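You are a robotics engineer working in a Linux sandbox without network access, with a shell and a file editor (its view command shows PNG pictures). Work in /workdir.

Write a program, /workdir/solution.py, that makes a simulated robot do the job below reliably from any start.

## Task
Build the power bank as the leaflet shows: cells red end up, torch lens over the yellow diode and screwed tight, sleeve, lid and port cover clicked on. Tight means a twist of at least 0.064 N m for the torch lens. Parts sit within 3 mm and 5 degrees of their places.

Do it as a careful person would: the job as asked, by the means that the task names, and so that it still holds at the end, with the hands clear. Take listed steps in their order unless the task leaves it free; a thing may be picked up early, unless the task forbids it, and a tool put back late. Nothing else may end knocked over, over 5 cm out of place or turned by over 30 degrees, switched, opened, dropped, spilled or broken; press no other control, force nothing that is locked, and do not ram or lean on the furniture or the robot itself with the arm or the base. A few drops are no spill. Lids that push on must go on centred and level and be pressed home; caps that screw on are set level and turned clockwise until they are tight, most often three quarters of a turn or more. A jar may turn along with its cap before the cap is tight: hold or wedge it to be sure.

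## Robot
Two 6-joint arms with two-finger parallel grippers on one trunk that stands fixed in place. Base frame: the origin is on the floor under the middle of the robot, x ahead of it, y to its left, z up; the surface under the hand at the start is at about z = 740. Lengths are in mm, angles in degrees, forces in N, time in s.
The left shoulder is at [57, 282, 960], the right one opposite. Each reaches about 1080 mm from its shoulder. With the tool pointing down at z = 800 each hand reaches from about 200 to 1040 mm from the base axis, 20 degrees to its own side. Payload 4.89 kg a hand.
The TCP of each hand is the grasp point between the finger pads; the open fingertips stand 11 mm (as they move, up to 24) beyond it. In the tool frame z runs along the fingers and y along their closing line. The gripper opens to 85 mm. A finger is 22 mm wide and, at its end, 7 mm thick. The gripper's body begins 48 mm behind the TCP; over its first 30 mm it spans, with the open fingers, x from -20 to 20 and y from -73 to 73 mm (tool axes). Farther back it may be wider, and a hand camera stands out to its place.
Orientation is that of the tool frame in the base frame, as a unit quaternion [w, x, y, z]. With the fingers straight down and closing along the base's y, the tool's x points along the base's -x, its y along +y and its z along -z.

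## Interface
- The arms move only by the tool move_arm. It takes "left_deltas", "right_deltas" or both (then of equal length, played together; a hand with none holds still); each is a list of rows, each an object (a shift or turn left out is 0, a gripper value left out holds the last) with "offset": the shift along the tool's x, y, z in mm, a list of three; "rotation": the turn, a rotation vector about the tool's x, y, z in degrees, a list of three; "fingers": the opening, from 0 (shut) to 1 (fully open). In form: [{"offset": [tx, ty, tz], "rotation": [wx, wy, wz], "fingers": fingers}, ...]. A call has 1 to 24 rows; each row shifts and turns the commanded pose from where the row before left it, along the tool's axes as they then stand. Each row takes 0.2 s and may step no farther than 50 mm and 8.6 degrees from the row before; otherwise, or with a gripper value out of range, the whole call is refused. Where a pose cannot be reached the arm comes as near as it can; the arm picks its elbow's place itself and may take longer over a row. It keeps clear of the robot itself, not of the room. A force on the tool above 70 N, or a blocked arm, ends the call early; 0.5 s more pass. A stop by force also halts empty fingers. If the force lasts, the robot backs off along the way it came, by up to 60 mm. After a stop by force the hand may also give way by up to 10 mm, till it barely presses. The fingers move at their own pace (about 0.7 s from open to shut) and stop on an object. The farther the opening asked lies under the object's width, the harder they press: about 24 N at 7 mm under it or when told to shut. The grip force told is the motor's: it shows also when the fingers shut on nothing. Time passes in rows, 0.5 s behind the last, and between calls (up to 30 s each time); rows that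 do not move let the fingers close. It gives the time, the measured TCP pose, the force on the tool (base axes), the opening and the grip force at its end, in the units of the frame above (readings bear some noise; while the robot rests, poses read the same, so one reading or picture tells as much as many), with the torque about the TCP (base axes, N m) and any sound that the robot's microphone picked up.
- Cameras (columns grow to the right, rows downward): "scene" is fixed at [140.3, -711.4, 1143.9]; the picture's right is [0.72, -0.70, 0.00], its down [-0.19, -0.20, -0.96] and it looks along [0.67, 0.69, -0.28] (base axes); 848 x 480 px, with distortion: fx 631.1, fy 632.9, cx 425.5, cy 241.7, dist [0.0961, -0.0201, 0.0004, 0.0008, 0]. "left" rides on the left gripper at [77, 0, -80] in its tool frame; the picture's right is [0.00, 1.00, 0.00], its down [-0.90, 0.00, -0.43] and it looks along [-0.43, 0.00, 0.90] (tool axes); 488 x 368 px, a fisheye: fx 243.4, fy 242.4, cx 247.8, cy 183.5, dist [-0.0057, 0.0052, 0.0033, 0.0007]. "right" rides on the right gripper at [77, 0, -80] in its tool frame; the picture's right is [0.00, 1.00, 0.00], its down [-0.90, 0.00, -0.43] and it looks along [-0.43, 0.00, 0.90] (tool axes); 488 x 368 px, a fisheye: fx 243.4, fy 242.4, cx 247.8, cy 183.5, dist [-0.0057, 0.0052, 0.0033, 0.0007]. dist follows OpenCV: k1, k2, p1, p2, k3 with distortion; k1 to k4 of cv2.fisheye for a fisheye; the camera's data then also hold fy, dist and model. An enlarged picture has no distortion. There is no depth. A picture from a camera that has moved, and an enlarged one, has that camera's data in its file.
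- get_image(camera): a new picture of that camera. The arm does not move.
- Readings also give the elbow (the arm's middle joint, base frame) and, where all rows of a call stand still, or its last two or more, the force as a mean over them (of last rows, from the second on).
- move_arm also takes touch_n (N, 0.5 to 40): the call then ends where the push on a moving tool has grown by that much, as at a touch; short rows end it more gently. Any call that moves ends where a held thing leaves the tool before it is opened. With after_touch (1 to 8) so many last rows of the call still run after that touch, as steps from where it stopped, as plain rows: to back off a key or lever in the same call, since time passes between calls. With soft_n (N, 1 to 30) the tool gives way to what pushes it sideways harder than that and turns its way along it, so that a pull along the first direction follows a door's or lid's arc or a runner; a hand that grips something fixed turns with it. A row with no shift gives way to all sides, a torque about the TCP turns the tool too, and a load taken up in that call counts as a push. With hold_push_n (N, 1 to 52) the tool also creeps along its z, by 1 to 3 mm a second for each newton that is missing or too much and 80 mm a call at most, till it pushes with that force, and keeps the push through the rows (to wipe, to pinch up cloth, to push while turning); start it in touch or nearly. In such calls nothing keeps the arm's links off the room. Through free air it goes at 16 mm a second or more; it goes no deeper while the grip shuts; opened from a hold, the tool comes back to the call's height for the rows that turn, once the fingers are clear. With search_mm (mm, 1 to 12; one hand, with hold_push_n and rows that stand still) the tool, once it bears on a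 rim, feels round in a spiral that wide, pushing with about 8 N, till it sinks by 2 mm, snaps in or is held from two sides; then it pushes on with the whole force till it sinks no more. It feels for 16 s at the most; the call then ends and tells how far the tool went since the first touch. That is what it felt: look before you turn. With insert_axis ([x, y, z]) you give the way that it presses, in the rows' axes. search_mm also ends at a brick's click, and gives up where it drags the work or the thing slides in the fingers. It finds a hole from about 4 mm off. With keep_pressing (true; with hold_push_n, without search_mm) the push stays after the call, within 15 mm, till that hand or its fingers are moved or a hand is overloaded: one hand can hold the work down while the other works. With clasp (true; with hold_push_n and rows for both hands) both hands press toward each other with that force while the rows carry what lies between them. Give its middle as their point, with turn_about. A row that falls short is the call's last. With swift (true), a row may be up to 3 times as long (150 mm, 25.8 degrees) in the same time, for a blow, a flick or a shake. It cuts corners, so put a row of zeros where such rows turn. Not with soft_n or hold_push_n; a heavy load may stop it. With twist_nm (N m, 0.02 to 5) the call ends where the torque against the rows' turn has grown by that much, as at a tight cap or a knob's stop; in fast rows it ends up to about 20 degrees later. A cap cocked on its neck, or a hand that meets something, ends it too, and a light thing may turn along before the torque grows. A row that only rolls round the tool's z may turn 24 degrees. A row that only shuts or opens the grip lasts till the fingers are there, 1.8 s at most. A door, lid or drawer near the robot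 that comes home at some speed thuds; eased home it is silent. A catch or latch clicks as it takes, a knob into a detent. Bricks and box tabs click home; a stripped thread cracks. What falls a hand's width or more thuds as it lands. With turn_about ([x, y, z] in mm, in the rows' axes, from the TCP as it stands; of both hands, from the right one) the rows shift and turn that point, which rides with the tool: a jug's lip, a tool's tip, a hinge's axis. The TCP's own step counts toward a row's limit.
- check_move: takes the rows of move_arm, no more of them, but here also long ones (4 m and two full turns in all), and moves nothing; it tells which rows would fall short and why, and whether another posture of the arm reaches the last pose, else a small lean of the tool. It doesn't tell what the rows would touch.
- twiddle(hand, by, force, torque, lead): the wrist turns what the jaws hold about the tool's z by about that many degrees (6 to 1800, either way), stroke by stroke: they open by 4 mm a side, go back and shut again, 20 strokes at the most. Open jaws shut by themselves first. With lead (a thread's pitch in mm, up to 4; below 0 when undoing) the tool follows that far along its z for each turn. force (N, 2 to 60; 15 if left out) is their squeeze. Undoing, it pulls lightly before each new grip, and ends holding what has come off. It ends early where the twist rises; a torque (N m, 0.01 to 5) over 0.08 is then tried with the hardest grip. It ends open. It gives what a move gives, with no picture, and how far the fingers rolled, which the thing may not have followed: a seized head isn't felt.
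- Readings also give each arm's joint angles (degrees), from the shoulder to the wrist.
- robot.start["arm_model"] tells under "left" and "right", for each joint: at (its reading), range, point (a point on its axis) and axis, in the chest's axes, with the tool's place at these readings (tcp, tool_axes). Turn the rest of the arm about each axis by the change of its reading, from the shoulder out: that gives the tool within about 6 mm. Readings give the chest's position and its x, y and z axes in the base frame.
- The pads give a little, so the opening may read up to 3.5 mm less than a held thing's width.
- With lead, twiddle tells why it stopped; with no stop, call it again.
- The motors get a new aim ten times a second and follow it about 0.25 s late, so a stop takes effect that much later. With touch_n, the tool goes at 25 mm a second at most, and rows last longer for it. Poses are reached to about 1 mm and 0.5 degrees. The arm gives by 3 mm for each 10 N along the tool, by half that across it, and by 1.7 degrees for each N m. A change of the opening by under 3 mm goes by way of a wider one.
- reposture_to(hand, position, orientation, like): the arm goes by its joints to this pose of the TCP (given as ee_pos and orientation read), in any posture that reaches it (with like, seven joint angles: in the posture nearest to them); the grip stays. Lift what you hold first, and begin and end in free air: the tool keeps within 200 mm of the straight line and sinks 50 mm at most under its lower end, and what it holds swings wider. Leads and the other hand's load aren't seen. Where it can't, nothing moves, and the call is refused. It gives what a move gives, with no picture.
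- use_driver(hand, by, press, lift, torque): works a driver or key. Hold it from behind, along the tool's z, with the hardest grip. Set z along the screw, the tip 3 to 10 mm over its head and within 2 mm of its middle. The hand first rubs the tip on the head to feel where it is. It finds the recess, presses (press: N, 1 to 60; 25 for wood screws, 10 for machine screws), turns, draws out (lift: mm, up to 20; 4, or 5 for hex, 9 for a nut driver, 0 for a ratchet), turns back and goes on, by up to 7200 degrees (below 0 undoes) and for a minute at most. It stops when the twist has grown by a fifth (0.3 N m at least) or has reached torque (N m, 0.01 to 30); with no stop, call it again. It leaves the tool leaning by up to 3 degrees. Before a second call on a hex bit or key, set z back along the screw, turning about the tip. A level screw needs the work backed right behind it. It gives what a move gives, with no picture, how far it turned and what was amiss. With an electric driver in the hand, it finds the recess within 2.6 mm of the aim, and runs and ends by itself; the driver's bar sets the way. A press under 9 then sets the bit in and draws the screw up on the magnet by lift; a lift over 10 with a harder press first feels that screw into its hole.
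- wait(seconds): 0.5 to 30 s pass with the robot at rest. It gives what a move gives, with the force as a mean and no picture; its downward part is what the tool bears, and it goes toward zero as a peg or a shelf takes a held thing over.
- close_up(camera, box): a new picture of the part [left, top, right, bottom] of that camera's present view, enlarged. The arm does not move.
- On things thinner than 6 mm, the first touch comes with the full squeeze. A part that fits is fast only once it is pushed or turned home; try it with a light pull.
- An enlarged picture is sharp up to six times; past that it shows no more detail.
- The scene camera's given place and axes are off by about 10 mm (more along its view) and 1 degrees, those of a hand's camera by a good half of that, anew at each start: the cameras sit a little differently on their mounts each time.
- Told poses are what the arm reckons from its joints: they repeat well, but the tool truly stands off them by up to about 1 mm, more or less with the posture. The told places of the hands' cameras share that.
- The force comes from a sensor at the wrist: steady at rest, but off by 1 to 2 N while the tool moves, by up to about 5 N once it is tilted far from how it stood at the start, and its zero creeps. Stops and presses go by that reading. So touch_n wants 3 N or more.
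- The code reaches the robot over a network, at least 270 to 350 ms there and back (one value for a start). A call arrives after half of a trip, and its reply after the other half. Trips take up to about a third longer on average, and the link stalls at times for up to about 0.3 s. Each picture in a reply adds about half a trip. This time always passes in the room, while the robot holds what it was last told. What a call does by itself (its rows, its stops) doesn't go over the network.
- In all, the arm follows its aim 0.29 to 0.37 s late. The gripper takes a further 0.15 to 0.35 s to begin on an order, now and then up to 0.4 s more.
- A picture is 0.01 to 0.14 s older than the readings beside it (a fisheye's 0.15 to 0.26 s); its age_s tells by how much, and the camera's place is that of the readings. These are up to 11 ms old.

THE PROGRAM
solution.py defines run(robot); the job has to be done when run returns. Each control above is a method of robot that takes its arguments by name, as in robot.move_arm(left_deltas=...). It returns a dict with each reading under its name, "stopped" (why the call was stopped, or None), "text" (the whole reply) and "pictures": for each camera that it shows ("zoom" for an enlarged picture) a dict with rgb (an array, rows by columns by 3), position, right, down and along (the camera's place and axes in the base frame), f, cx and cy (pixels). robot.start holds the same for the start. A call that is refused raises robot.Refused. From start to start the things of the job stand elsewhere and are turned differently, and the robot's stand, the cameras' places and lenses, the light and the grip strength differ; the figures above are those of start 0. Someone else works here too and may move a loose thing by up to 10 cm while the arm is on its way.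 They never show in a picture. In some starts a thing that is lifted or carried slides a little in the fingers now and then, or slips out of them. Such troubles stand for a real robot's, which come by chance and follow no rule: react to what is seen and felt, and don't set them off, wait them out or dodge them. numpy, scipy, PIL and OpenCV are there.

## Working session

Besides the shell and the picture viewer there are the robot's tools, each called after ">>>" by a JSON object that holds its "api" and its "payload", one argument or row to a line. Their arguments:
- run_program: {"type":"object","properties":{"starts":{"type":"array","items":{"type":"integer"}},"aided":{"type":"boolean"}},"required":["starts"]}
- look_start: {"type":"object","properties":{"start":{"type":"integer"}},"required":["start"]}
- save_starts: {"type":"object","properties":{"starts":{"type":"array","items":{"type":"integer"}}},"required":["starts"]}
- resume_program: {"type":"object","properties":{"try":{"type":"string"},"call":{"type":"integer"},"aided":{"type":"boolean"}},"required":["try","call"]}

Start 0 reads:
time: 0.0
left_ee_pos: [643.8, 273.7, 984.0]
left_orientation: [0.0, 0.001, 1.0, 0.0]
left_wrist_force: [0.0, 0.0, 0.0]
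left_ft_torque: [0.0, 0.0, 0.0]
left_grip_width: 85.1
left_grip_force: 0.1
left_joint angles: [1.2, 16.6, 0.0, 94.6, 111.1, 90.0, 1.1]
left_elbow: [181.1, 411.1, 1367.0]
right_ee_pos: [533.9, -171.8, 1069.0]
right_orientation: [0.001, 0.0, 1.0, 0.0]
right_wrist_force: [0.0, 0.0, 0.0]
right_ft_torque: [0.0, 0.0, 0.0]
right_grip_width: 85.1
right_grip_force: 0.2
right_joint angles: [13.2, 4.4, 0.0, 96.3, 100.8, 90.0, 13.2]
right_elbow: [90.0, -406.0, 1384.1]
chest position: [-0.1, 0.3, 959.9]
chest axes: [[1.0, 0.0, 0.0], [0.0, 1.0, 0.0], [0.0, 0.0, 1.0]]
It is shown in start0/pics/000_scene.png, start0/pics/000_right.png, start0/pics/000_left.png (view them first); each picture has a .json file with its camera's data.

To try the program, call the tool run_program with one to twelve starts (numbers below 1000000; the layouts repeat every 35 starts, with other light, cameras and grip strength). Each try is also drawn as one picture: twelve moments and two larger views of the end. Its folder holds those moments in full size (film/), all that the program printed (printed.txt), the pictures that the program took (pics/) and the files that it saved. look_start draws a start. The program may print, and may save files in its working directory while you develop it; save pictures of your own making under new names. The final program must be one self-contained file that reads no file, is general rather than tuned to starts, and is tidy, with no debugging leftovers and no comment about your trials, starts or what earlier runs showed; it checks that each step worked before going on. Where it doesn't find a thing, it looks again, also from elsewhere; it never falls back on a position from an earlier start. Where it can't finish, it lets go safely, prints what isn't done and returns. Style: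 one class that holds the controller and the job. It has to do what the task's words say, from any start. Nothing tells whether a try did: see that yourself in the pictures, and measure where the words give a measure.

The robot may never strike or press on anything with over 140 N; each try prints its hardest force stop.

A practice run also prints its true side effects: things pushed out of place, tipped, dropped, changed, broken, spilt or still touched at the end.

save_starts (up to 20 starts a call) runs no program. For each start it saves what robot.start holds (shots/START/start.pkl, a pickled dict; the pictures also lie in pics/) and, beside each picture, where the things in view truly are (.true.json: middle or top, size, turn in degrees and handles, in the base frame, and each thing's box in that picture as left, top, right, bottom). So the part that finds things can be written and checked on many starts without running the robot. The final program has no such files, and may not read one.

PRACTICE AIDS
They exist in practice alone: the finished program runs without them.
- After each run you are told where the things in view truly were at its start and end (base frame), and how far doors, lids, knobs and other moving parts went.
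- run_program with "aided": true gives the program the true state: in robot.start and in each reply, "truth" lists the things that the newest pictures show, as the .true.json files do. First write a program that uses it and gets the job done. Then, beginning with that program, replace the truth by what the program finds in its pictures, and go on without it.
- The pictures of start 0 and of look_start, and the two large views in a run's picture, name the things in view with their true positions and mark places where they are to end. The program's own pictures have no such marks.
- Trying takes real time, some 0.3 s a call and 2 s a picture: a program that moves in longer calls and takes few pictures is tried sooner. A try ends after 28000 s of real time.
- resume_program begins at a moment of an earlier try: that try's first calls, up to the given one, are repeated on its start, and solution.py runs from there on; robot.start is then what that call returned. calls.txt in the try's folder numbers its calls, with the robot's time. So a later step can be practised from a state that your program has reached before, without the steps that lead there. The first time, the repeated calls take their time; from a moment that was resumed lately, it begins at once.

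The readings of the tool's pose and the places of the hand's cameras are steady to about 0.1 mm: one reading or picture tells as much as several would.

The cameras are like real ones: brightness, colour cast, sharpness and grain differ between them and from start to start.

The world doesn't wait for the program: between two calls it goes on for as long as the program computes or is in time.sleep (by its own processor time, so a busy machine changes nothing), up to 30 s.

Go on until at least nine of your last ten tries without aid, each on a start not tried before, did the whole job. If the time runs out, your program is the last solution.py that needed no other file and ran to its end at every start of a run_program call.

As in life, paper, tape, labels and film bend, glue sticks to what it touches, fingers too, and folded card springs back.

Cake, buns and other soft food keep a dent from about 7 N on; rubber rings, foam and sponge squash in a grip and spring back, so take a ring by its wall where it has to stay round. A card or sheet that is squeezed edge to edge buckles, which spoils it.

```bash
cd /workdir; ls -laR . | head -50; nproc; free -g; python3 -V; pip list 2>/dev/null
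```

```text
.:
total 16
drwxr-xr-x  4 agent agent 4096 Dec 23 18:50 .
drwxr-xr-x 22 root  root  4096 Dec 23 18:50 ..
drwxr-xr-x  2 agent agent 4096 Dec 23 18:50 pics
drwxr-xr-x  3 agent agent 4096 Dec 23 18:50 start0

./pics:
total 8
drwxr-xr-x 2 agent agent 4096 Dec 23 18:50 .
drwxr-xr-x 4 agent agent 4096 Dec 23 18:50 ..

./start0:
total 12
drwxr-xr-x 3 agent agent 4096 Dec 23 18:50 .
drwxr-xr-x 4 agent agent 4096 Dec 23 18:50 ..
drwxr-xr-x 2 agent agent 4096 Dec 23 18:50 pics

./start0/pics:
total 1036
drwxr-xr-x 2 agent agent   4096 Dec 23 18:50 .
drwxr-xr-x 3 agent agent   4096 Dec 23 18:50 ..
-rw-r--r-- 1 agent agent    271 Jan  1  1970 000_left.json
-rw-r--r-- 1 agent agent 254303 Jan  1  1970 000_left.png
-rw-r--r-- 1 agent agent    260 Jan  1  1970 000_right.json
-rw-r--r-- 1 agent agent 251532 Jan  1  1970 000_right.png
-rw-r--r-- 1 agent agent    275 Jan  1  1970 000_scene.json
-rw-r--r-- 1 agent agent 524715 Jan  1  1970 000_scene.png
2
               total        used        free      shared  buff/cache   available
Mem:               3           0           3           0           0           3
Swap:              0           0           0
Python 3.13.15
```

View /workdir/start0/pics/000_scene.png

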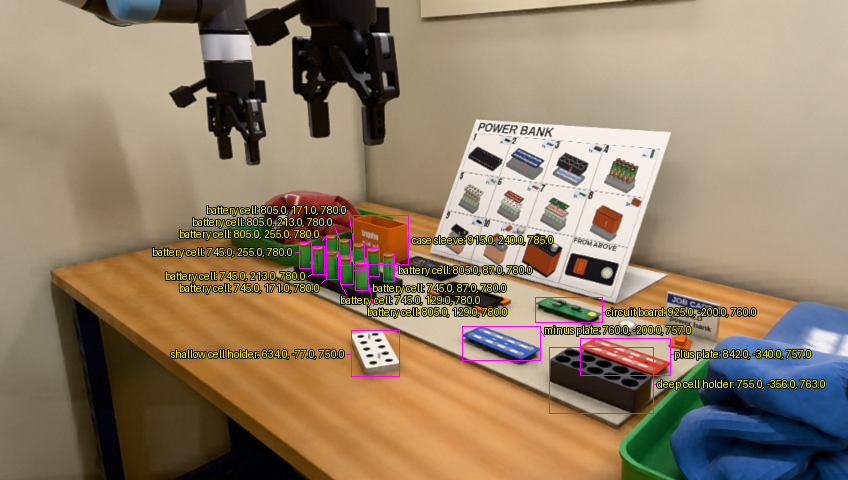

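View /workdir/start0/pics/000_right.png

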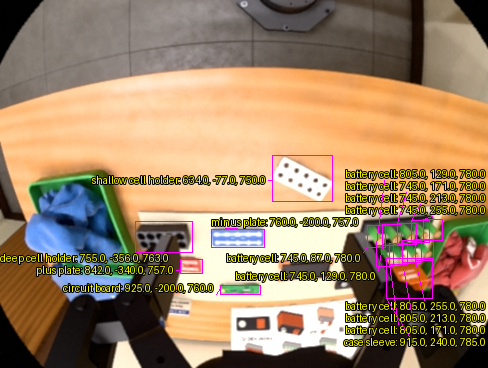

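View /workdir/start0/pics/000_left.png

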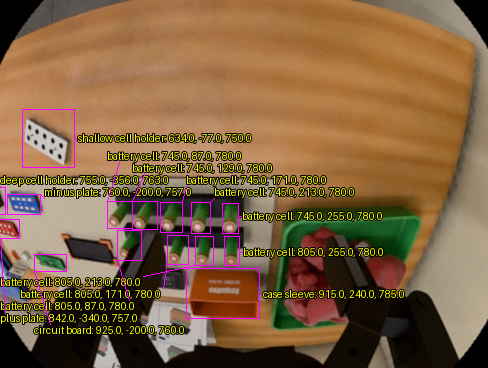

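>>> {"api": "save_starts", "payload": {
  "starts": [0,1,2,3,4,5,6,7,8,9,10,11,12,13,14,15,16,17,18,19]
}}

```text
shots/0: start.pkl, pics/000_scene.true.json, pics/000_right.true.json, pics/000_left.true.json
shots/1: start.pkl, pics/000_scene.true.json, pics/000_right.true.json, pics/000_left.true.json
shots/2: start.pkl, pics/000_scene.true.json, pics/000_right.true.json, pics/000_left.true.json
shots/3: start.pkl, pics/000_scene.true.json, pics/000_right.true.json, pics/000_left.true.json
shots/4: start.pkl, pics/000_scene.true.json, pics/000_right.true.json, pics/000_left.true.json
shots/5: start.pkl, pics/000_scene.true.json, pics/000_right.true.json, pics/000_left.true.json
shots/6: start.pkl, pics/000_scene.true.json, pics/000_right.true.json, pics/000_left.true.json
shots/7: start.pkl, pics/000_scene.true.json, pics/000_right.true.json, pics/000_left.true.json
shots/8: start.pkl, pics/000_scene.true.json, pics/000_right.true.json, pics/000_left.true.json
shots/9: start.pkl, pics/000_scene.true.json, pics/000_right.true.json, pics/000_left.true.json
shots/10: start.pkl, pics/000_scene.true.json, pics/000_right.true.json, pics/000_left.true.json
shots/11: start.pkl, pics/000_scene.true.json, pics/000_right.true.json, pics/000_left.true.json
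shots/12: start.pkl, pics/000_scene.true.json, pics/000_right.true.json, pics/000_left.true.json
shots/13: start.pkl, pics/000_scene.true.json, pics/000_right.true.json, pics/000_left.true.json
shots/14: start.pkl, pics/000_scene.true.json, pics/000_right.true.json, pics/000_left.true.json
shots/15: start.pkl, pics/000_scene.true.json, pics/000_right.true.json, pics/000_left.true.json
shots/16: start.pkl, pics/000_scene.true.json, pics/000_right.true.json, pics/000_left.true.json
shots/17: start.pkl, pics/000_scene.true.json, pics/000_right.true.json, pics/000_left.true.json
shots/18: start.pkl, pics/000_scene.true.json, pics/000_right.true.json, pics/000_left.true.json
shots/19: start.pkl, pics/000_scene.true.json, pics/000_right.true.json, pics/000_left.true.json
```

```bash
cd /workdir; cat start0/pics/*.json; ls -R shots | head -30; python3 -c "
import numpy, scipy, cv2, PIL; print(numpy.__version__, scipy.__version__, cv2.__version__, PIL.__version__)"; python3 -c "import matplotlib; print(matplotlib.__version__)"
```

```text
{"position": [567.4, 273.7, 1064.1], "right": [0.0009, 1.0, -0.0007], "down": [0.9027, -0.0004, 0.4303], "along": [0.4303, -0.0011, -0.9027], "f": 243.4, "cx": 247.8, "cy": 183.5, "fy": 242.4, "dist": [-0.0057, 0.0052, 0.0033, 0.0007], "model": "fisheye", "age_s": 0.191}{"position": [456.9, -171.6, 1150.0], "right": [0.0, 1.0, 0.0001], "down": [0.9018, 0.0, 0.432], "along": [0.432, 0.0001, -0.9018], "f": 243.4, "cx": 247.8, "cy": 183.5, "fy": 242.4, "dist": [-0.0057, 0.0052, 0.0033, 0.0007], "model": "fisheye", "age_s": 0.19}{"position": [140.3, -711.4, 1143.9], "right": [0.7159, -0.6983, 0.0], "down": [-0.1947, -0.1996, -0.9603], "along": [0.6706, 0.6874, -0.2789], "f": 631.1, "cx": 425.5, "cy": 241.7, "fy": 632.9, "dist": [0.0961, -0.0201,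 0.0004, 0.0008, 0], "model": "radial", "age_s": 0.048}shots:
0
1
10
11
12
13
14
15
16
17
18
19
2
3
4
5
6
7
8
9

shots/0:
pics
start.pkl

shots/0/pics:
000_left.json
000_left.png
000_left.true.json
2.3.5 1.16.1 4.12.0 12.3.0Traceback (most recent call last):
  File "<string>", line 1, in <module>
    import matplotlib; print(matplotlib.__version__)
    ^^^^^^^^^^^^^^^^^
ModuleNotFoundError: No module named 'matplotlib'
```

```bash
cd /workdir; cat shots/0/pics/*.true.json; python3 -c "
import pickle
s=pickle.load(open('shots/0/start.pkl','rb'))
for k,v in s.items():
    if k=='pictures':
        for c,p in v.items(): print(c,{a:(b.shape if a=='rgb' else b) for a,b in p.items()})
    else: print(k,repr(v))
"
```

```text
{"time_s": 0.0, "things": [{"name": "minus plate", "centre": [760.0, -200.0, 757.0], "size": [107.0, 43.0, 2.0], "yaw": -90.0, "tilt": 0, "foot_top_z": [756.0, 758.0], "box": [7, 194, 40, 214]}, {"name": "deep cell holder", "centre": [755.0, -356.0, 763.0], "size": [110.0, 46.0, 30.0], "yaw": -87.0, "tilt": 0, "foot_top_z": [748.0, 778.0], "box": [-29, 187, 5, 214]}, {"name": "battery cell", "centre": [745.0, 255.0, 780.0], "size": [18.0, 18.0, 65.0], "yaw": -90.0, "tilt": 0, "foot_top_z": [748.0, 813.0], "box": [222, 203, 238, 233]}, {"name": "battery cell", "centre": [745.0, 213.0, 780.0], "size": [18.0, 18.0, 65.0], "yaw": -43.0, "tilt": 0, "foot_top_z": [748.0, 813.0], "box": [191, 202, 210, 233]}, {"name": "battery cell", "centre": [745.0, 171.0, 780.0], "size": [18.0, 18.0, 65.0], "yaw": 4.0, "tilt": 0, "foot_top_z": [748.0, 813.0], "box": [160, 202, 182, 232]}, {"name": "battery cell", "centre": [745.0, 129.0, 780.0], "size": [18.0, 18.0, 65.0], "yaw": 51.0, "tilt": 0, "foot_top_z": [748.0, 813.0], "box": [132, 201, 157, 229]}, {"name": "battery cell",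 "centre": [745.0, 87.0, 780.0], "size": [18.0, 18.0, 65.0], "yaw": 98.0, "tilt": 0, "foot_top_z": [748.0, 813.0], "box": [107, 201, 132, 228]}, {"name": "battery cell", "centre": [805.0, 255.0, 780.0], "size": [18.0, 18.0, 65.0], "yaw": 145.0, "tilt": 0, "foot_top_z": [748.0, 813.0], "box": [224, 236, 239, 265]}, {"name": "battery cell", "centre": [805.0, 213.0, 780.0], "size": [18.0, 18.0, 65.0], "yaw": -168.0, "tilt": 0, "foot_top_z": [748.0, 813.0], "box": [195, 236, 213, 265]}, {"name": "battery cell", "centre": [805.0, 171.0, 780.0], "size": [18.0, 18.0, 65.0], "yaw": -121.0, "tilt": 0, "foot_top_z": [748.0, 813.0], "box": [167, 235, 188, 264]}, {"name": "battery cell", "centre": [805.0, 129.0, 780.0], "size": [18.0, 18.0, 65.0], "yaw": -74.0, "tilt": 0, "foot_top_z": [748.0, 813.0]}, {"name": "battery cell", "centre": [805.0, 87.0, 780.0], "size": [18.0, 18.0, 65.0], "yaw": -27.0, "tilt": 0, "foot_top_z": [748.0, 813.0], "box": [117, 230, 141, 260]}, {"name": "shallow cell holder", "centre": [634.0, -77.0, 750.0], "size": [110.0, 46.0, 20.0], "yaw": 63.0, "tilt": 0, "foot_top_z": [740.0, 759.0], "box": [22, 109, 74, 167]}, {"name": "plus plate", "centre": [842.0, -340.0, 757.0], "size": [107.0, 43.0, 2.0], "yaw": -90.0, "tilt": 0, "foot_top_z": [756.0, 758.0], "box": [-8, 219, 19, 238]}, {"name": "circuit board", "centre": [925.0, -200.0, 760.0], "size": [98.0, 36.0, 7.0], "yaw": -90.0, "tilt": 0, "foot_top_z": [756.0, 763.0], "box": [34, 254, 66, 271]}, {"name": "case sleeve", "centre": [915.0, 240.0, 785.0], "size": [116.0, 52.0, 74.0], "yaw": -90.0, "tilt": 0, "foot_top_z": [748.0, 822.0], "box": [186, 268, 259, 318]}]}{"time_s": 0.0, "things": [{"name": "minus plate", "centre": [760.0, -200.0, 757.0], "size": [107.0, 43.0, 2.0], "yaw": -90.0, "tilt": 0, "foot_top_z":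 [756.0, 758.0], "box": [211, 229, 264, 247]}, {"name": "deep cell holder", "centre": [755.0, -356.0, 763.0], "size": [110.0, 46.0, 30.0], "yaw": -87.0, "tilt": 0, "foot_top_z": [748.0, 778.0], "box": [135, 221, 192, 252]}, {"name": "battery cell", "centre": [745.0, 255.0, 780.0], "size": [18.0, 18.0, 65.0], "yaw": -90.0, "tilt": 0, "foot_top_z": [748.0, 813.0], "box": [423, 219, 442, 240]}, {"name": "battery cell", "centre": [745.0, 213.0, 780.0], "size": [18.0, 18.0, 65.0], "yaw": -43.0, "tilt": 0, "foot_top_z": [748.0, 813.0], "box": [411, 220, 429, 242]}, {"name": "battery cell", "centre": [745.0, 171.0, 780.0], "size": [18.0, 18.0, 65.0], "yaw": 4.0, "tilt": 0, "foot_top_z": [748.0, 813.0], "box": [397, 223, 416, 244]}, {"name": "battery cell", "centre": [745.0, 129.0, 780.0], "size": [18.0, 18.0, 65.0], "yaw": 51.0, "tilt": 0, "foot_top_z": [748.0, 813.0], "box": [382, 224, 401, 245]}, {"name": "battery cell", "centre": [745.0, 87.0, 780.0], "size": [18.0, 18.0, 65.0], "yaw": 98.0, "tilt": 0, "foot_top_z": [748.0, 813.0], "box": [367, 225, 385, 247]}, {"name": "battery cell", "centre": [805.0, 255.0, 780.0], "size": [18.0, 18.0, 65.0], "yaw": 145.0, "tilt": 0, "foot_top_z": [748.0, 813.0], "box": [415, 239, 433, 260]}, {"name": "battery cell", "centre": [805.0, 213.0, 780.0], "size": [18.0, 18.0, 65.0], "yaw": -168.0, "tilt": 0, "foot_top_z": [748.0, 813.0], "box": [402, 240, 421, 262]}, {"name": "battery cell", "centre": [805.0, 171.0, 780.0], "size": [18.0, 18.0, 65.0], "yaw": -121.0, "tilt": 0, "foot_top_z": [748.0, 813.0], "box": [389, 243, 407, 264]}, {"name": "battery cell", "centre": [805.0, 129.0, 780.0], "size": [18.0, 18.0, 65.0], "yaw": -74.0, "tilt": 0, "foot_top_z": [748.0, 813.0], "box": [376, 245, 393, 266]}, {"name": "battery cell", "centre": [805.0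, 87.0, 780.0], "size": [18.0, 18.0, 65.0], "yaw": -27.0, "tilt": 0, "foot_top_z": [748.0, 813.0]}, {"name": "shallow cell holder", "centre": [634.0, -77.0, 750.0], "size": [110.0, 46.0, 20.0], "yaw": 63.0, "tilt": 0, "foot_top_z": [740.0, 759.0], "box": [272, 155, 332, 201]}, {"name": "plus plate", "centre": [842.0, -340.0, 757.0], "size": [107.0, 43.0, 2.0], "yaw": -90.0, "tilt": 0, "foot_top_z": [756.0, 758.0], "box": [180, 259, 202, 273]}, {"name": "circuit board", "centre": [925.0, -200.0, 760.0], "size": [98.0, 36.0, 7.0], "yaw": -90.0, "tilt": 0, "foot_top_z": [756.0, 763.0], "box": [220, 285, 260, 294]}, {"name": "case sleeve", "centre": [915.0, 240.0, 785.0], "size": [116.0, 52.0, 74.0], "yaw": -90.0, "tilt": 0, "foot_top_z": [748.0, 822.0], "box": [386, 258, 432, 298]}]}{"time_s": 0.0, "things": [{"name": "minus plate", "centre": [760.0, -200.0, 757.0], "size": [107.0, 43.0, 2.0], "yaw": -90.0, "tilt": 0, "foot_top_z": [756.0, 758.0], "box": [462, 326, 540, 360]}, {"name": "deep cell holder", "centre": [755.0, -356.0, 763.0], "size": [110.0, 46.0, 30.0], "yaw": -87.0, "tilt": 0, "foot_top_z": [748.0, 778.0], "box": [549, 347, 653, 413]}, {"name": "battery cell", "centre": [745.0, 255.0, 780.0], "size": [18.0, 18.0, 65.0], "yaw": -90.0, "tilt": 0, "foot_top_z": [748.0, 813.0], "box": [299, 242, 311, 268]}, {"name": "battery cell", "centre": [745.0, 213.0, 780.0], "size": [18.0, 18.0, 65.0], "yaw": -43.0, "tilt": 0, "foot_top_z": [748.0, 813.0], "box": [312, 246, 324, 274]}, {"name": "battery cell", "centre": [745.0, 171.0, 780.0], "size": [18.0, 18.0, 65.0], "yaw": 4.0, "tilt": 0, "foot_top_z": [748.0, 813.0], "box": [326, 251, 338, 279]}, {"name": "battery cell", "centre": [745.0, 129.0, 780.0], "size": [18.0, 18.0, 65.0], "yaw": 51.0, "tilt": 0, "foot_top_z":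 [748.0, 813.0], "box": [340, 255, 353, 284]}, {"name": "battery cell", "centre": [745.0, 87.0, 780.0], "size": [18.0, 18.0, 65.0], "yaw": 98.0, "tilt": 0, "foot_top_z": [748.0, 813.0], "box": [355, 261, 368, 290]}, {"name": "battery cell", "centre": [805.0, 255.0, 780.0], "size": [18.0, 18.0, 65.0], "yaw": 145.0, "tilt": 0, "foot_top_z": [748.0, 813.0], "box": [326, 235, 337, 253]}, {"name": "battery cell", "centre": [805.0, 213.0, 780.0], "size": [18.0, 18.0, 65.0], "yaw": -168.0, "tilt": 0, "foot_top_z": [748.0, 813.0], "box": [339, 239, 350, 265]}, {"name": "battery cell", "centre": [805.0, 171.0, 780.0], "size": [18.0, 18.0, 65.0], "yaw": -121.0, "tilt": 0, "foot_top_z": [748.0, 813.0], "box": [353, 243, 364, 270]}, {"name": "battery cell", "centre": [805.0, 129.0, 780.0], "size": [18.0, 18.0, 65.0], "yaw": -74.0, "tilt": 0, "foot_top_z": [748.0, 813.0], "box": [367, 248, 379, 276]}, {"name": "battery cell", "centre": [805.0, 87.0, 780.0], "size": [18.0, 18.0, 65.0], "yaw": -27.0, "tilt": 0, "foot_top_z": [748.0, 813.0], "box": [383, 253, 394, 281]}, {"name": "shallow cell holder", "centre": [634.0, -77.0, 750.0], "size": [110.0, 46.0, 20.0], "yaw": 63.0, "tilt": 0, "foot_top_z": [740.0, 759.0], "box": [351, 330, 399, 376]}, {"name": "plus plate", "centre": [842.0, -340.0, 757.0], "size": [107.0, 43.0, 2.0], "yaw": -90.0, "tilt": 0, "foot_top_z": [756.0, 758.0], "box": [580, 338, 670, 375]}, {"name": "circuit board", "centre": [925.0, -200.0, 760.0], "size": [98.0, 36.0, 7.0], "yaw": -90.0, "tilt": 0, "foot_top_z": [756.0, 763.0], "box": [535, 297, 602, 322]}, {"name": "case sleeve", "centre": [915.0, 240.0, 785.0], "size": [116.0, 52.0, 74.0], "yaw": -90.0, "tilt": 0, "foot_top_z": [748.0, 822.0], "box": [353, 215, 408, 264]}]}stopped None
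text 'time: 0.0\nleft_ee_pos: [643.8, 273.7, 984.0]\nleft_orientation: [0.0, 0.001, 1.0, 0.0]\nleft_wrist_force: [0.0, 0.0, 0.0]\nleft_ft_torque: [0.0, 0.0, 0.0]\nleft_grip_width: 85.1\nleft_grip_force: 0.1\nleft_joint angles: [1.2, 16.6, 0.0, 94.6, 111.1, 90.0, 1.1]\nleft_elbow: [181.1, 411.1, 1367.0]\nright_ee_pos: [533.9, -171.8, 1069.0]\nright_orientation: [0.001, 0.0, 1.0, 0.0]\nright_wrist_force: [0.0, 0.0, 0.0]\nright_ft_torque: [0.0, 0.0, 0.0]\nright_grip_width: 85.1\nright_grip_force: 0.2\nright_joint angles: [13.2, 4.4, 0.0, 96.3, 100.8, 90.0, 13.2]\nright_elbow: [90.0, -406.0, 1384.1]\nchest position: [-0.1, 0.3, 959.9]\nchest axes: [[1.0, 0.0, 0.0], [0.0, 1.0, 0.0], [0.0, 0.0, 1.0]]'
time 0.0
left_ee_pos [643.8, 273.7, 984.0]
left_orientation [0.0, 0.001, 1.0, 0.0]
left_wrist_force [0.0, 0.0, 0.0]
left_ft_torque [0.0, 0.0, 0.0]
left_grip_width 85.1
left_grip_force 0.1
left_joint angles [1.2, 16.6, 0.0, 94.6, 111.1, 90.0, 1.1]
left_elbow [181.1, 411.1, 1367.0]
right_ee_pos [533.9, -171.8, 1069.0]
right_orientation [0.001, 0.0, 1.0, 0.0]
right_wrist_force [0.0, 0.0, 0.0]
right_ft_torque [0.0, 0.0, 0.0]
right_grip_width 85.1
right_grip_force 0.2
right_joint angles [13.2, 4.4, 0.0, 96.3, 100.8, 90.0, 13.2]
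right_elbow [90.0, -406.0, 1384.1]
chest position [-0.1, 0.3, 959.9]
chest axes [[1.0, 0.0, 0.0], [0.0, 1.0, 0.0], [0.0, 0.0, 1.0]]
scene {'position': array([ 140.3, -711.4, 1143.9]), 'right': array([ 0.7159, -0.6983,  0.    ]), 'down': array([-0.1947, -0.1996, -0.9603]), 'along': array([ 0.6706,  0.6874, -0.2789]), 'f': 631.1, 'cx': 425.5, 'cy': 241.7, 'fy': 632.9, 'dist': array([ 0.0961, -0.0201,  0.0004,  0.0008,  0.    ]), 'model': 'radial', 'age_s': 0.048, 'rgb': (480, 848, 3)}
right {'position': array([ 456.9, -171.6, 1150. ]), 'right': array([0.e+00, 1.e+00, 1.e-04]), 'down': array([0.9018, 0.    , 0.432 ]), 'along': array([ 4.320e-01,  1.000e-04, -9.018e-01]), 'f': 243.4, 'cx': 247.8, 'cy': 183.5, 'fy': 242.4, 'dist': array([-0.0057,  0.0052,  0.0033,  0.0007]), 'model': 'fisheye', 'age_s': 0.19, 'rgb': (368, 488, 3)}
left {'position': array([ 567.4,  273.7, 1064.1]), 'right': array([ 9.e-04,  1.e+00, -7.e-04]), 'down': array([ 9.027e-01, -4.000e-04,  4.303e-01]), 'along': array([ 0.4303, -0.0011, -0.9027]), 'f': 243.4, 'cx': 247.8, 'cy': 183.5, 'fy': 242.4, 'dist': array([-0.0057,  0.0052,  0.0033,  0.0007]), 'model': 'fisheye', 'age_s': 0.191, 'rgb': (368, 488, 3)}
arm_model {'left': {'at': [1.17, 16.59, 0.0, 94.55, 111.11, 89.95, 1.1], 'range': [[-170.0, 170.0], [-95.0, 112.0], [0.0, 0.0], [2.0, 164.0], [-66.0, 273.0], [-170.0, 170.0], [-175.0, 175.0]], 'point': [[60.0, 420.0, 0.0], [57.2, 282.0, 0.0], [57.2, 282.0, 0.0], [181.1, 410.5, 407.3], [546.7, 403.0, 266.0], [544.1, 276.1, 266.0], [644.0, 273.9, 165.9]], 'axis': [[0.0, 0.0, -1.0], [0.0204, 0.9998, 0.0], [0.0, 0.0, 0.0], [0.0204, 0.9998, 0.0], [-0.0204, -0.9998, 0.0], [0.9998, -0.0204, -0.0005], [0.0005, 0.0008, 1.0]], 'slides': [False, False, False, False, False, False, False], 'tcp': [644.0, 273.8, 23.9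], 'tool_axes': [[-1.0, 0.0013, 0.0005], [0.0013, 1.0, -0.0008], [-0.0005, -0.0008, -1.0]]}, 'right': {'at': [13.16, 4.39, 0.0, 96.32, 100.78, 90.02, 13.18], 'range': [[-170.0, 170.0], [-95.0, 112.0], [0.0, 0.0], [2.0, 164.0], [-66.0, 273.0], [-170.0, 170.0], [-175.0, 175.0]], 'point': [[60.0, -420.0, 0.0], [28.6, -285.6, 0.0], [28.6, -285.6, 0.0], [90.1, -405.8, 423.8], [465.1, -318.1, 350.9], [436.2, -194.5, 350.9], [533.7, -171.7, 251.0]], 'axis': [[0.0, 0.0, 1.0], [-0.2276, 0.9738, 0.0], [0.0, 0.0, 0.0], [-0.2276, 0.9738, 0.0], [0.2276, -0.9738, 0.0], [-0.9738, -0.2276, -0.0012], [0.0013, 0.0, -1.0]], 'slides': [False, False, False, False, False, False, False], 'tcp': [533.9, -171.7, 109.0], 'tool_axes': [[-1.0, 0.0004, -0.0013], [0.0004, 1.0, 0.0], [0.0013, 0.0, -1.0]]}}
```

>>> {"api": "save_starts", "payload": {
  "starts": [20,21,22,23,24,25,26,27,28,29,30,31,32,33,34]
}}

```text
shots/20: start.pkl, pics/000_scene.true.json, pics/000_right.true.json, pics/000_left.true.json
shots/21: start.pkl, pics/000_scene.true.json, pics/000_right.true.json, pics/000_left.true.json
shots/22: start.pkl, pics/000_scene.true.json, pics/000_right.true.json, pics/000_left.true.json
shots/23: start.pkl, pics/000_scene.true.json, pics/000_right.true.json, pics/000_left.true.json
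shots/24: start.pkl, pics/000_scene.true.json, pics/000_right.true.json, pics/000_left.true.json
shots/25: start.pkl, pics/000_scene.true.json, pics/000_right.true.json, pics/000_left.true.json
shots/26: start.pkl, pics/000_scene.true.json, pics/000_right.true.json, pics/000_left.true.json
shots/27: start.pkl, pics/000_scene.true.json, pics/000_right.true.json, pics/000_left.true.json
shots/28: start.pkl, pics/000_scene.true.json, pics/000_right.true.json, pics/000_left.true.json
shots/29: start.pkl, pics/000_scene.true.json, pics/000_right.true.json, pics/000_left.true.json
shots/30: start.pkl, pics/000_scene.true.json, pics/000_right.true.json, pics/000_left.true.json
shots/31: start.pkl, pics/000_scene.true.json, pics/000_right.true.json, pics/000_left.true.json
shots/32: start.pkl, pics/000_scene.true.json, pics/000_right.true.json, pics/000_left.true.json
shots/33: start.pkl, pics/000_scene.true.json, pics/000_right.true.json, pics/000_left.true.json
shots/34: start.pkl, pics/000_scene.true.json, pics/000_right.true.json, pics/000_left.true.json
```

```bash
cd /workdir; mkdir -p tmp; python3 -c "
import cv2, numpy as np, json
for k in range(0,36,12):
    ims=[]
    for s in range(k,k+12):
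        im=cv2.imread(f'shots/{min(s,34)}/pics/000_scene.png')
        im=cv2.resize(im,(636,360),interpolation=cv2.INTER_AREA)
        cv2.putText(im,str(s),(5,25),0,0.9,(0,255,255),2)
        ims.append(im)
    cv2.imwrite(f'tmp/m{k}.png',np.vstack([np.hstack(ims[i:i+3]) for i in range(0,12,3)]))
for s in range(35):
    T={}
    for c in ['scene','left','right']:
        for t in json.load(open(f'shots/{s}/pics/000_{c}.true.json'))['things']:
            T[(t['name'],tuple(t['centre']))]=t
    cells=[k[1] for k in T if k[0]=='battery cell']
    print(s,[(k[0].replace(' cell holder','').replace('circuit ',''),*[int(x) for x in k[1]],int(T[k]['yaw'])) for k in T if k[0]!='battery cell'],len(cells),cells[0] if cells else None,cells[-1] if cells else None)
"
```

```text
0 [('minus plate', 760, -200, 757, -90), ('deep', 755, -356, 763, -87), ('shallow', 634, -77, 750, 63), ('plus plate', 842, -340, 757, -90), ('board', 925, -200, 760, -90), ('case sleeve', 915, 240, 785, -90)] 10 (745.0, 255.0, 780.0) (805.0, 87.0, 780.0)
1 [('minus plate', 760, -200, 757, -90), ('deep', 760, -340, 763, -90), ('shallow', 652, 51, 754, -174), ('plus plate', 842, -340, 757, -90), ('board', 925, -200, 760, -90), ('case sleeve', 915, 240, 785, -90)] 10 (745.0, 255.0, 780.0) (805.0, 87.0, 780.0)
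2 [('minus plate', 760, -300, 757, -90), ('deep', 735, -431, 763, 86), ('shallow', 728, -164, 758, 160), ('plus plate', 842, -440, 757, -90), ('board', 925, -300, 760, -90), ('case sleeve', 915, 140, 785, -90)] 10 (756.0, 202.0, 780.0) (849.0, -38.0, 780.0)
3 [('minus plate', 760, -150, 757, -90), ('deep', 732, -280, 763, 108), ('shallow', 648, -116, 750, 101), ('plus plate', 842, -290, 757, -90), ('board', 925, -150, 760, -90), ('case sleeve', 915, 290, 785, -90)] 10 (745.0, 305.0, 780.0) (805.0, 137.0, 780.0)
4 [('minus plate', 760, -200, 757, -90), ('deep', 651, -59, 759, 165), ('shallow', 623, -176, 750, 116), ('plus plate', 842, -340, 757, -90), ('board', 925, -200, 760, -90), ('case sleeve', 925, 246, 785, -33)] 10 (745.0, 255.0, 780.0) (805.0, 87.0, 780.0)
5 [('minus plate', 760, -200, 757, -90), ('deep', 682, -25, 760, 102), ('shallow', 842, -200, 758, -90), ('plus plate', 842, -340, 757, -90), ('board', 925, -200, 760, -90), ('case sleeve', 915, 240, 785, -90)] 10 (745.0, 255.0, 780.0) (805.0, 87.0, 780.0)
6 [('minus plate', 760, -200, 757, -90), ('deep', 631, -112, 755, 52), ('shallow', 645, 12, 750, 28), ('plus plate', 842, -340, 757, -90), ('board', 925, -200, 760, -90), ('case sleeve', 915, 240, 785, -90)] 10 (745.0, 255.0, 780.0) (805.0, 87.0, 780.0)
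7 [('minus plate', 760, -100, 757, -90), ('deep', 698, -246, 762, -109), ('shallow', 842, -100, 758, -90), ('plus plate', 842, -240, 757, -90), ('board', 925, -100, 760, -90), ('case sleeve', 915, 340, 785, -90)] 10 (750.0, 383.0, 780.0) (805.0, 187.0, 780.0)
8 [('minus plate', 760, -100, 757, -90), ('deep', 632, -165, 755, -69), ('shallow', 751, 40, 758, -104), ('plus plate', 842, -240, 757, -90), ('board', 925, -100, 760, -90), ('case sleeve', 915, 340, 785, -90)] 10 (745.0, 355.0, 780.0) (805.0, 187.0, 780.0)
9 [('minus plate', 760, -200, 757, -90), ('deep', 760, -340, 763, -90), ('shallow', 707, -73, 758, 27), ('plus plate', 842, -340, 757, -90), ('board', 925, -200, 760, -90), ('case sleeve', 915, 240, 785, -90)] 10 (745.0, 255.0, 780.0) (805.0, 87.0, 780.0)
10 [('minus plate', 810, -300, 757, -90), ('deep', 787, -432, 763, 159), ('shallow', 701, -84, 750, -83), ('plus plate', 892, -440, 757, -90), ('board', 975, -300, 760, -90), ('case sleeve', 965, 140, 785, -90)] 10 (795.0, 155.0, 780.0) (855.0, -13.0, 780.0)
11 [('minus plate', 810, -300, 757, -90), ('deep', 766, -420, 763, 139), ('shallow', 797, -94, 758, 156), ('plus plate', 892, -440, 757, -90), ('board', 975, -300, 760, -90), ('case sleeve', 965, 140, 785, -90)] 10 (795.0, 155.0, 780.0) (855.0, -13.0, 780.0)
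12 [('minus plate', 760, -150, 757, -90), ('deep', 621, -53, 755, -156), ('shallow', 684, 66, 755, -100), ('plus plate', 842, -290, 757, -90), ('board', 925, -150, 760, -90), ('case sleeve', 915, 290, 785, -90)] 10 (745.0, 305.0, 780.0) (805.0, 137.0, 780.0)
13 [('minus plate', 760, -200, 757, -90), ('deep', 660, -331, 760, 167), ('shallow', 710, -85, 758, 164), ('plus plate', 842, -340, 757, -90), ('board', 925, -200, 760, -90), ('case sleeve', 915, 240, 785, -90)] 10 (745.0, 255.0, 780.0) (805.0, 87.0, 780.0)
14 [('minus plate', 810, -250, 757, -90), ('deep', 715, -292, 760, -133), ('shallow', 892, -250, 758, -90), ('plus plate', 892, -390, 757, -90), ('board', 975, -250, 760, -90), ('case sleeve', 965, 190, 785, -90)] 10 (795.0, 205.0, 780.0) (855.0, 37.0, 780.0)
15 [('minus plate', 810, -300, 757, -90), ('deep', 804, -452, 763, -81), ('shallow', 695, -240, 750, 88), ('plus plate', 892, -440, 757, -90), ('board', 975, -300, 760, -90), ('case sleeve', 965, 140, 785, -90)] 10 (804.0, 201.0, 780.0) (855.0, -13.0, 780.0)
16 [('minus plate', 810, -250, 757, -90), ('deep', 745, -114, 762, -28), ('shallow', 700, -226, 754, -37), ('plus plate', 892, -390, 757, -90), ('board', 975, -250, 760, -90), ('case sleeve', 965, 190, 785, -90)] 10 (795.0, 205.0, 780.0) (855.0, 37.0, 780.0)
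17 [('minus plate', 760, -200, 757, -90), ('deep', 825, -195, 763, -86), ('shallow', 694, -59, 756, 34), ('plus plate', 842, -340, 757, -90), ('board', 925, -200, 760, -90), ('case sleeve', 915, 240, 785, -90)] 10 (755.0, 297.0, 780.0) (805.0, 87.0, 780.0)
18 [('minus plate', 760, -200, 757, -90), ('deep', 623, -313, 755, 87), ('shallow', 710, 5, 758, 49), ('plus plate', 842, -340, 757, -90), ('board', 925, -200, 760, -90), ('case sleeve', 915, 240, 785, -90)] 10 (745.0, 255.0, 780.0) (852.0, 62.0, 780.0)
19 [('minus plate', 760, -300, 757, -90), ('deep', 760, -440, 763, -90), ('shallow', 661, -254, 754, 59), ('plus plate', 842, -440, 757, -90), ('board', 925, -300, 760, -90), ('case sleeve', 915, 140, 785, -90)] 10 (745.0, 155.0, 780.0) (805.0, -13.0, 780.0)
20 [('minus plate', 760, -150, 757, -90), ('deep', 777, 1, 763, -81), ('shallow', 842, -150, 758, -90), ('plus plate', 842, -290, 757, -90), ('board', 925, -150, 760, -90), ('case sleeve', 915, 290, 785, -90)] 10 (745.0, 305.0, 780.0) (805.0, 137.0, 780.0)
21 [('minus plate', 760, -200, 757, -90), ('deep', 692, -68, 762, -5), ('shallow', 842, -200, 758, -90), ('plus plate', 842, -340, 757, -90), ('board', 925, -200, 760, -90), ('case sleeve', 915, 240, 785, -90)] 10 (745.0, 255.0, 780.0) (805.0, 87.0, 780.0)
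22 [('minus plate', 760, -150, 757, -90), ('deep', 1023, -288, 759, 119), ('shallow', 744, 44, 758, -35), ('plus plate', 842, -290, 757, -90), ('board', 925, -150, 760, -90), ('case sleeve', 915, 290, 785, -90)] 10 (745.0, 305.0, 780.0) (838.0, 117.0, 780.0)
23 [('minus plate', 760, -150, 757, -90), ('deep', 726, -307, 763, -28), ('shallow', 678, 68, 755, -176), ('plus plate', 842, -290, 757, -90), ('board', 925, -150, 760, -90), ('case sleeve', 915, 290, 785, -90)] 10 (745.0, 305.0, 780.0) (805.0, 137.0, 780.0)
24 [('minus plate', 760, -200, 757, -90), ('deep', 680, -318, 761, 20), ('shallow', 763, 2, 758, -117), ('plus plate', 842, -340, 757, -90), ('board', 925, -200, 760, -90), ('case sleeve', 915, 240, 785, -90)] 10 (760.0, 310.0, 780.0) (972.0, 61.0, 780.0)
25 [('minus plate', 760, -300, 757, -90), ('deep', 760, -440, 763, -90), ('shallow', 615, -350, 750, 126), ('plus plate', 842, -440, 757, -90), ('board', 925, -300, 760, -90), ('case sleeve', 915, 140, 785, -90)] 10 (745.0, 155.0, 780.0) (862.0, -39.0, 780.0)
26 [('minus plate', 760, -200, 757, -90), ('deep', 616, -215, 755, 116), ('shallow', 702, -65, 757, 65), ('plus plate', 842, -340, 757, -90), ('board', 925, -200, 760, -90), ('case sleeve', 915, 240, 785, -90)] 10 (745.0, 255.0, 780.0) (805.0, 87.0, 780.0)
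27 [('minus plate', 810, -300, 757, -90), ('deep', 828, -145, 763, 111), ('shallow', 695, -40, 750, 53), ('plus plate', 892, -440, 757, -90), ('board', 975, -300, 760, -90), ('case sleeve', 965, 140, 785, -90)] 10 (795.0, 155.0, 780.0) (855.0, -13.0, 780.0)
28 [('minus plate', 760, -100, 757, -90), ('deep', 657, -76, 759, 45), ('shallow', 637, 154, 750, 78), ('plus plate', 842, -240, 757, -90), ('board', 925, -100, 760, -90), ('case sleeve', 915, 340, 785, -90)] 10 (745.0, 355.0, 780.0) (805.0, 187.0, 780.0)
29 [('minus plate', 760, -200, 757, -90), ('deep', 642, -105, 755, 60), ('shallow', 693, 5, 756, -170), ('plus plate', 842, -340, 757, -90), ('board', 925, -200, 760, -90), ('case sleeve', 915, 240, 785, -90)] 10 (745.0, 255.0, 780.0) (805.0, 87.0, 780.0)
30 [('minus plate', 760, -150, 757, -90), ('deep', 651, -70, 759, -146), ('shallow', 842, -150, 758, -90), ('plus plate', 842, -290, 757, -90), ('board', 925, -150, 760, -90), ('case sleeve', 915, 290, 785, -90)] 10 (745.0, 305.0, 780.0) (805.0, 137.0, 780.0)
31 [('minus plate', 810, -250, 757, -90), ('deep', 783, -117, 763, 64), ('shallow', 753, -365, 758, 150), ('plus plate', 892, -390, 757, -90), ('board', 975, -250, 760, -90), ('case sleeve', 965, 190, 785, -90)] 10 (795.0, 205.0, 780.0) (855.0, 37.0, 780.0)
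32 [('minus plate', 760, -200, 757, -90), ('deep', 724, -330, 763, 13), ('shallow', 672, -58, 754, 106), ('plus plate', 842, -340, 757, -90), ('board', 925, -200, 760, -90), ('case sleeve', 915, 240, 785, -90)] 10 (745.0, 255.0, 780.0) (837.0, 67.0, 780.0)
33 [('minus plate', 760, -250, 757, -90), ('deep', 665, -141, 755, 73), ('shallow', 616, -345, 750, 81), ('plus plate', 842, -390, 757, -90), ('board', 925, -250, 760, -90), ('case sleeve', 915, 190, 785, -90)] 10 (745.0, 205.0, 780.0) (805.0, 37.0, 780.0)
34 [('minus plate', 760, -200, 757, -90), ('deep', 675, -370, 760, 19), ('shallow', 647, -204, 750, -95), ('plus plate', 842, -340, 757, -90), ('board', 925, -200, 760, -90), ('case sleeve', 915, 240, 785, -90)] 10 (745.0, 255.0, 780.0) (805.0, 87.0, 780.0)
```

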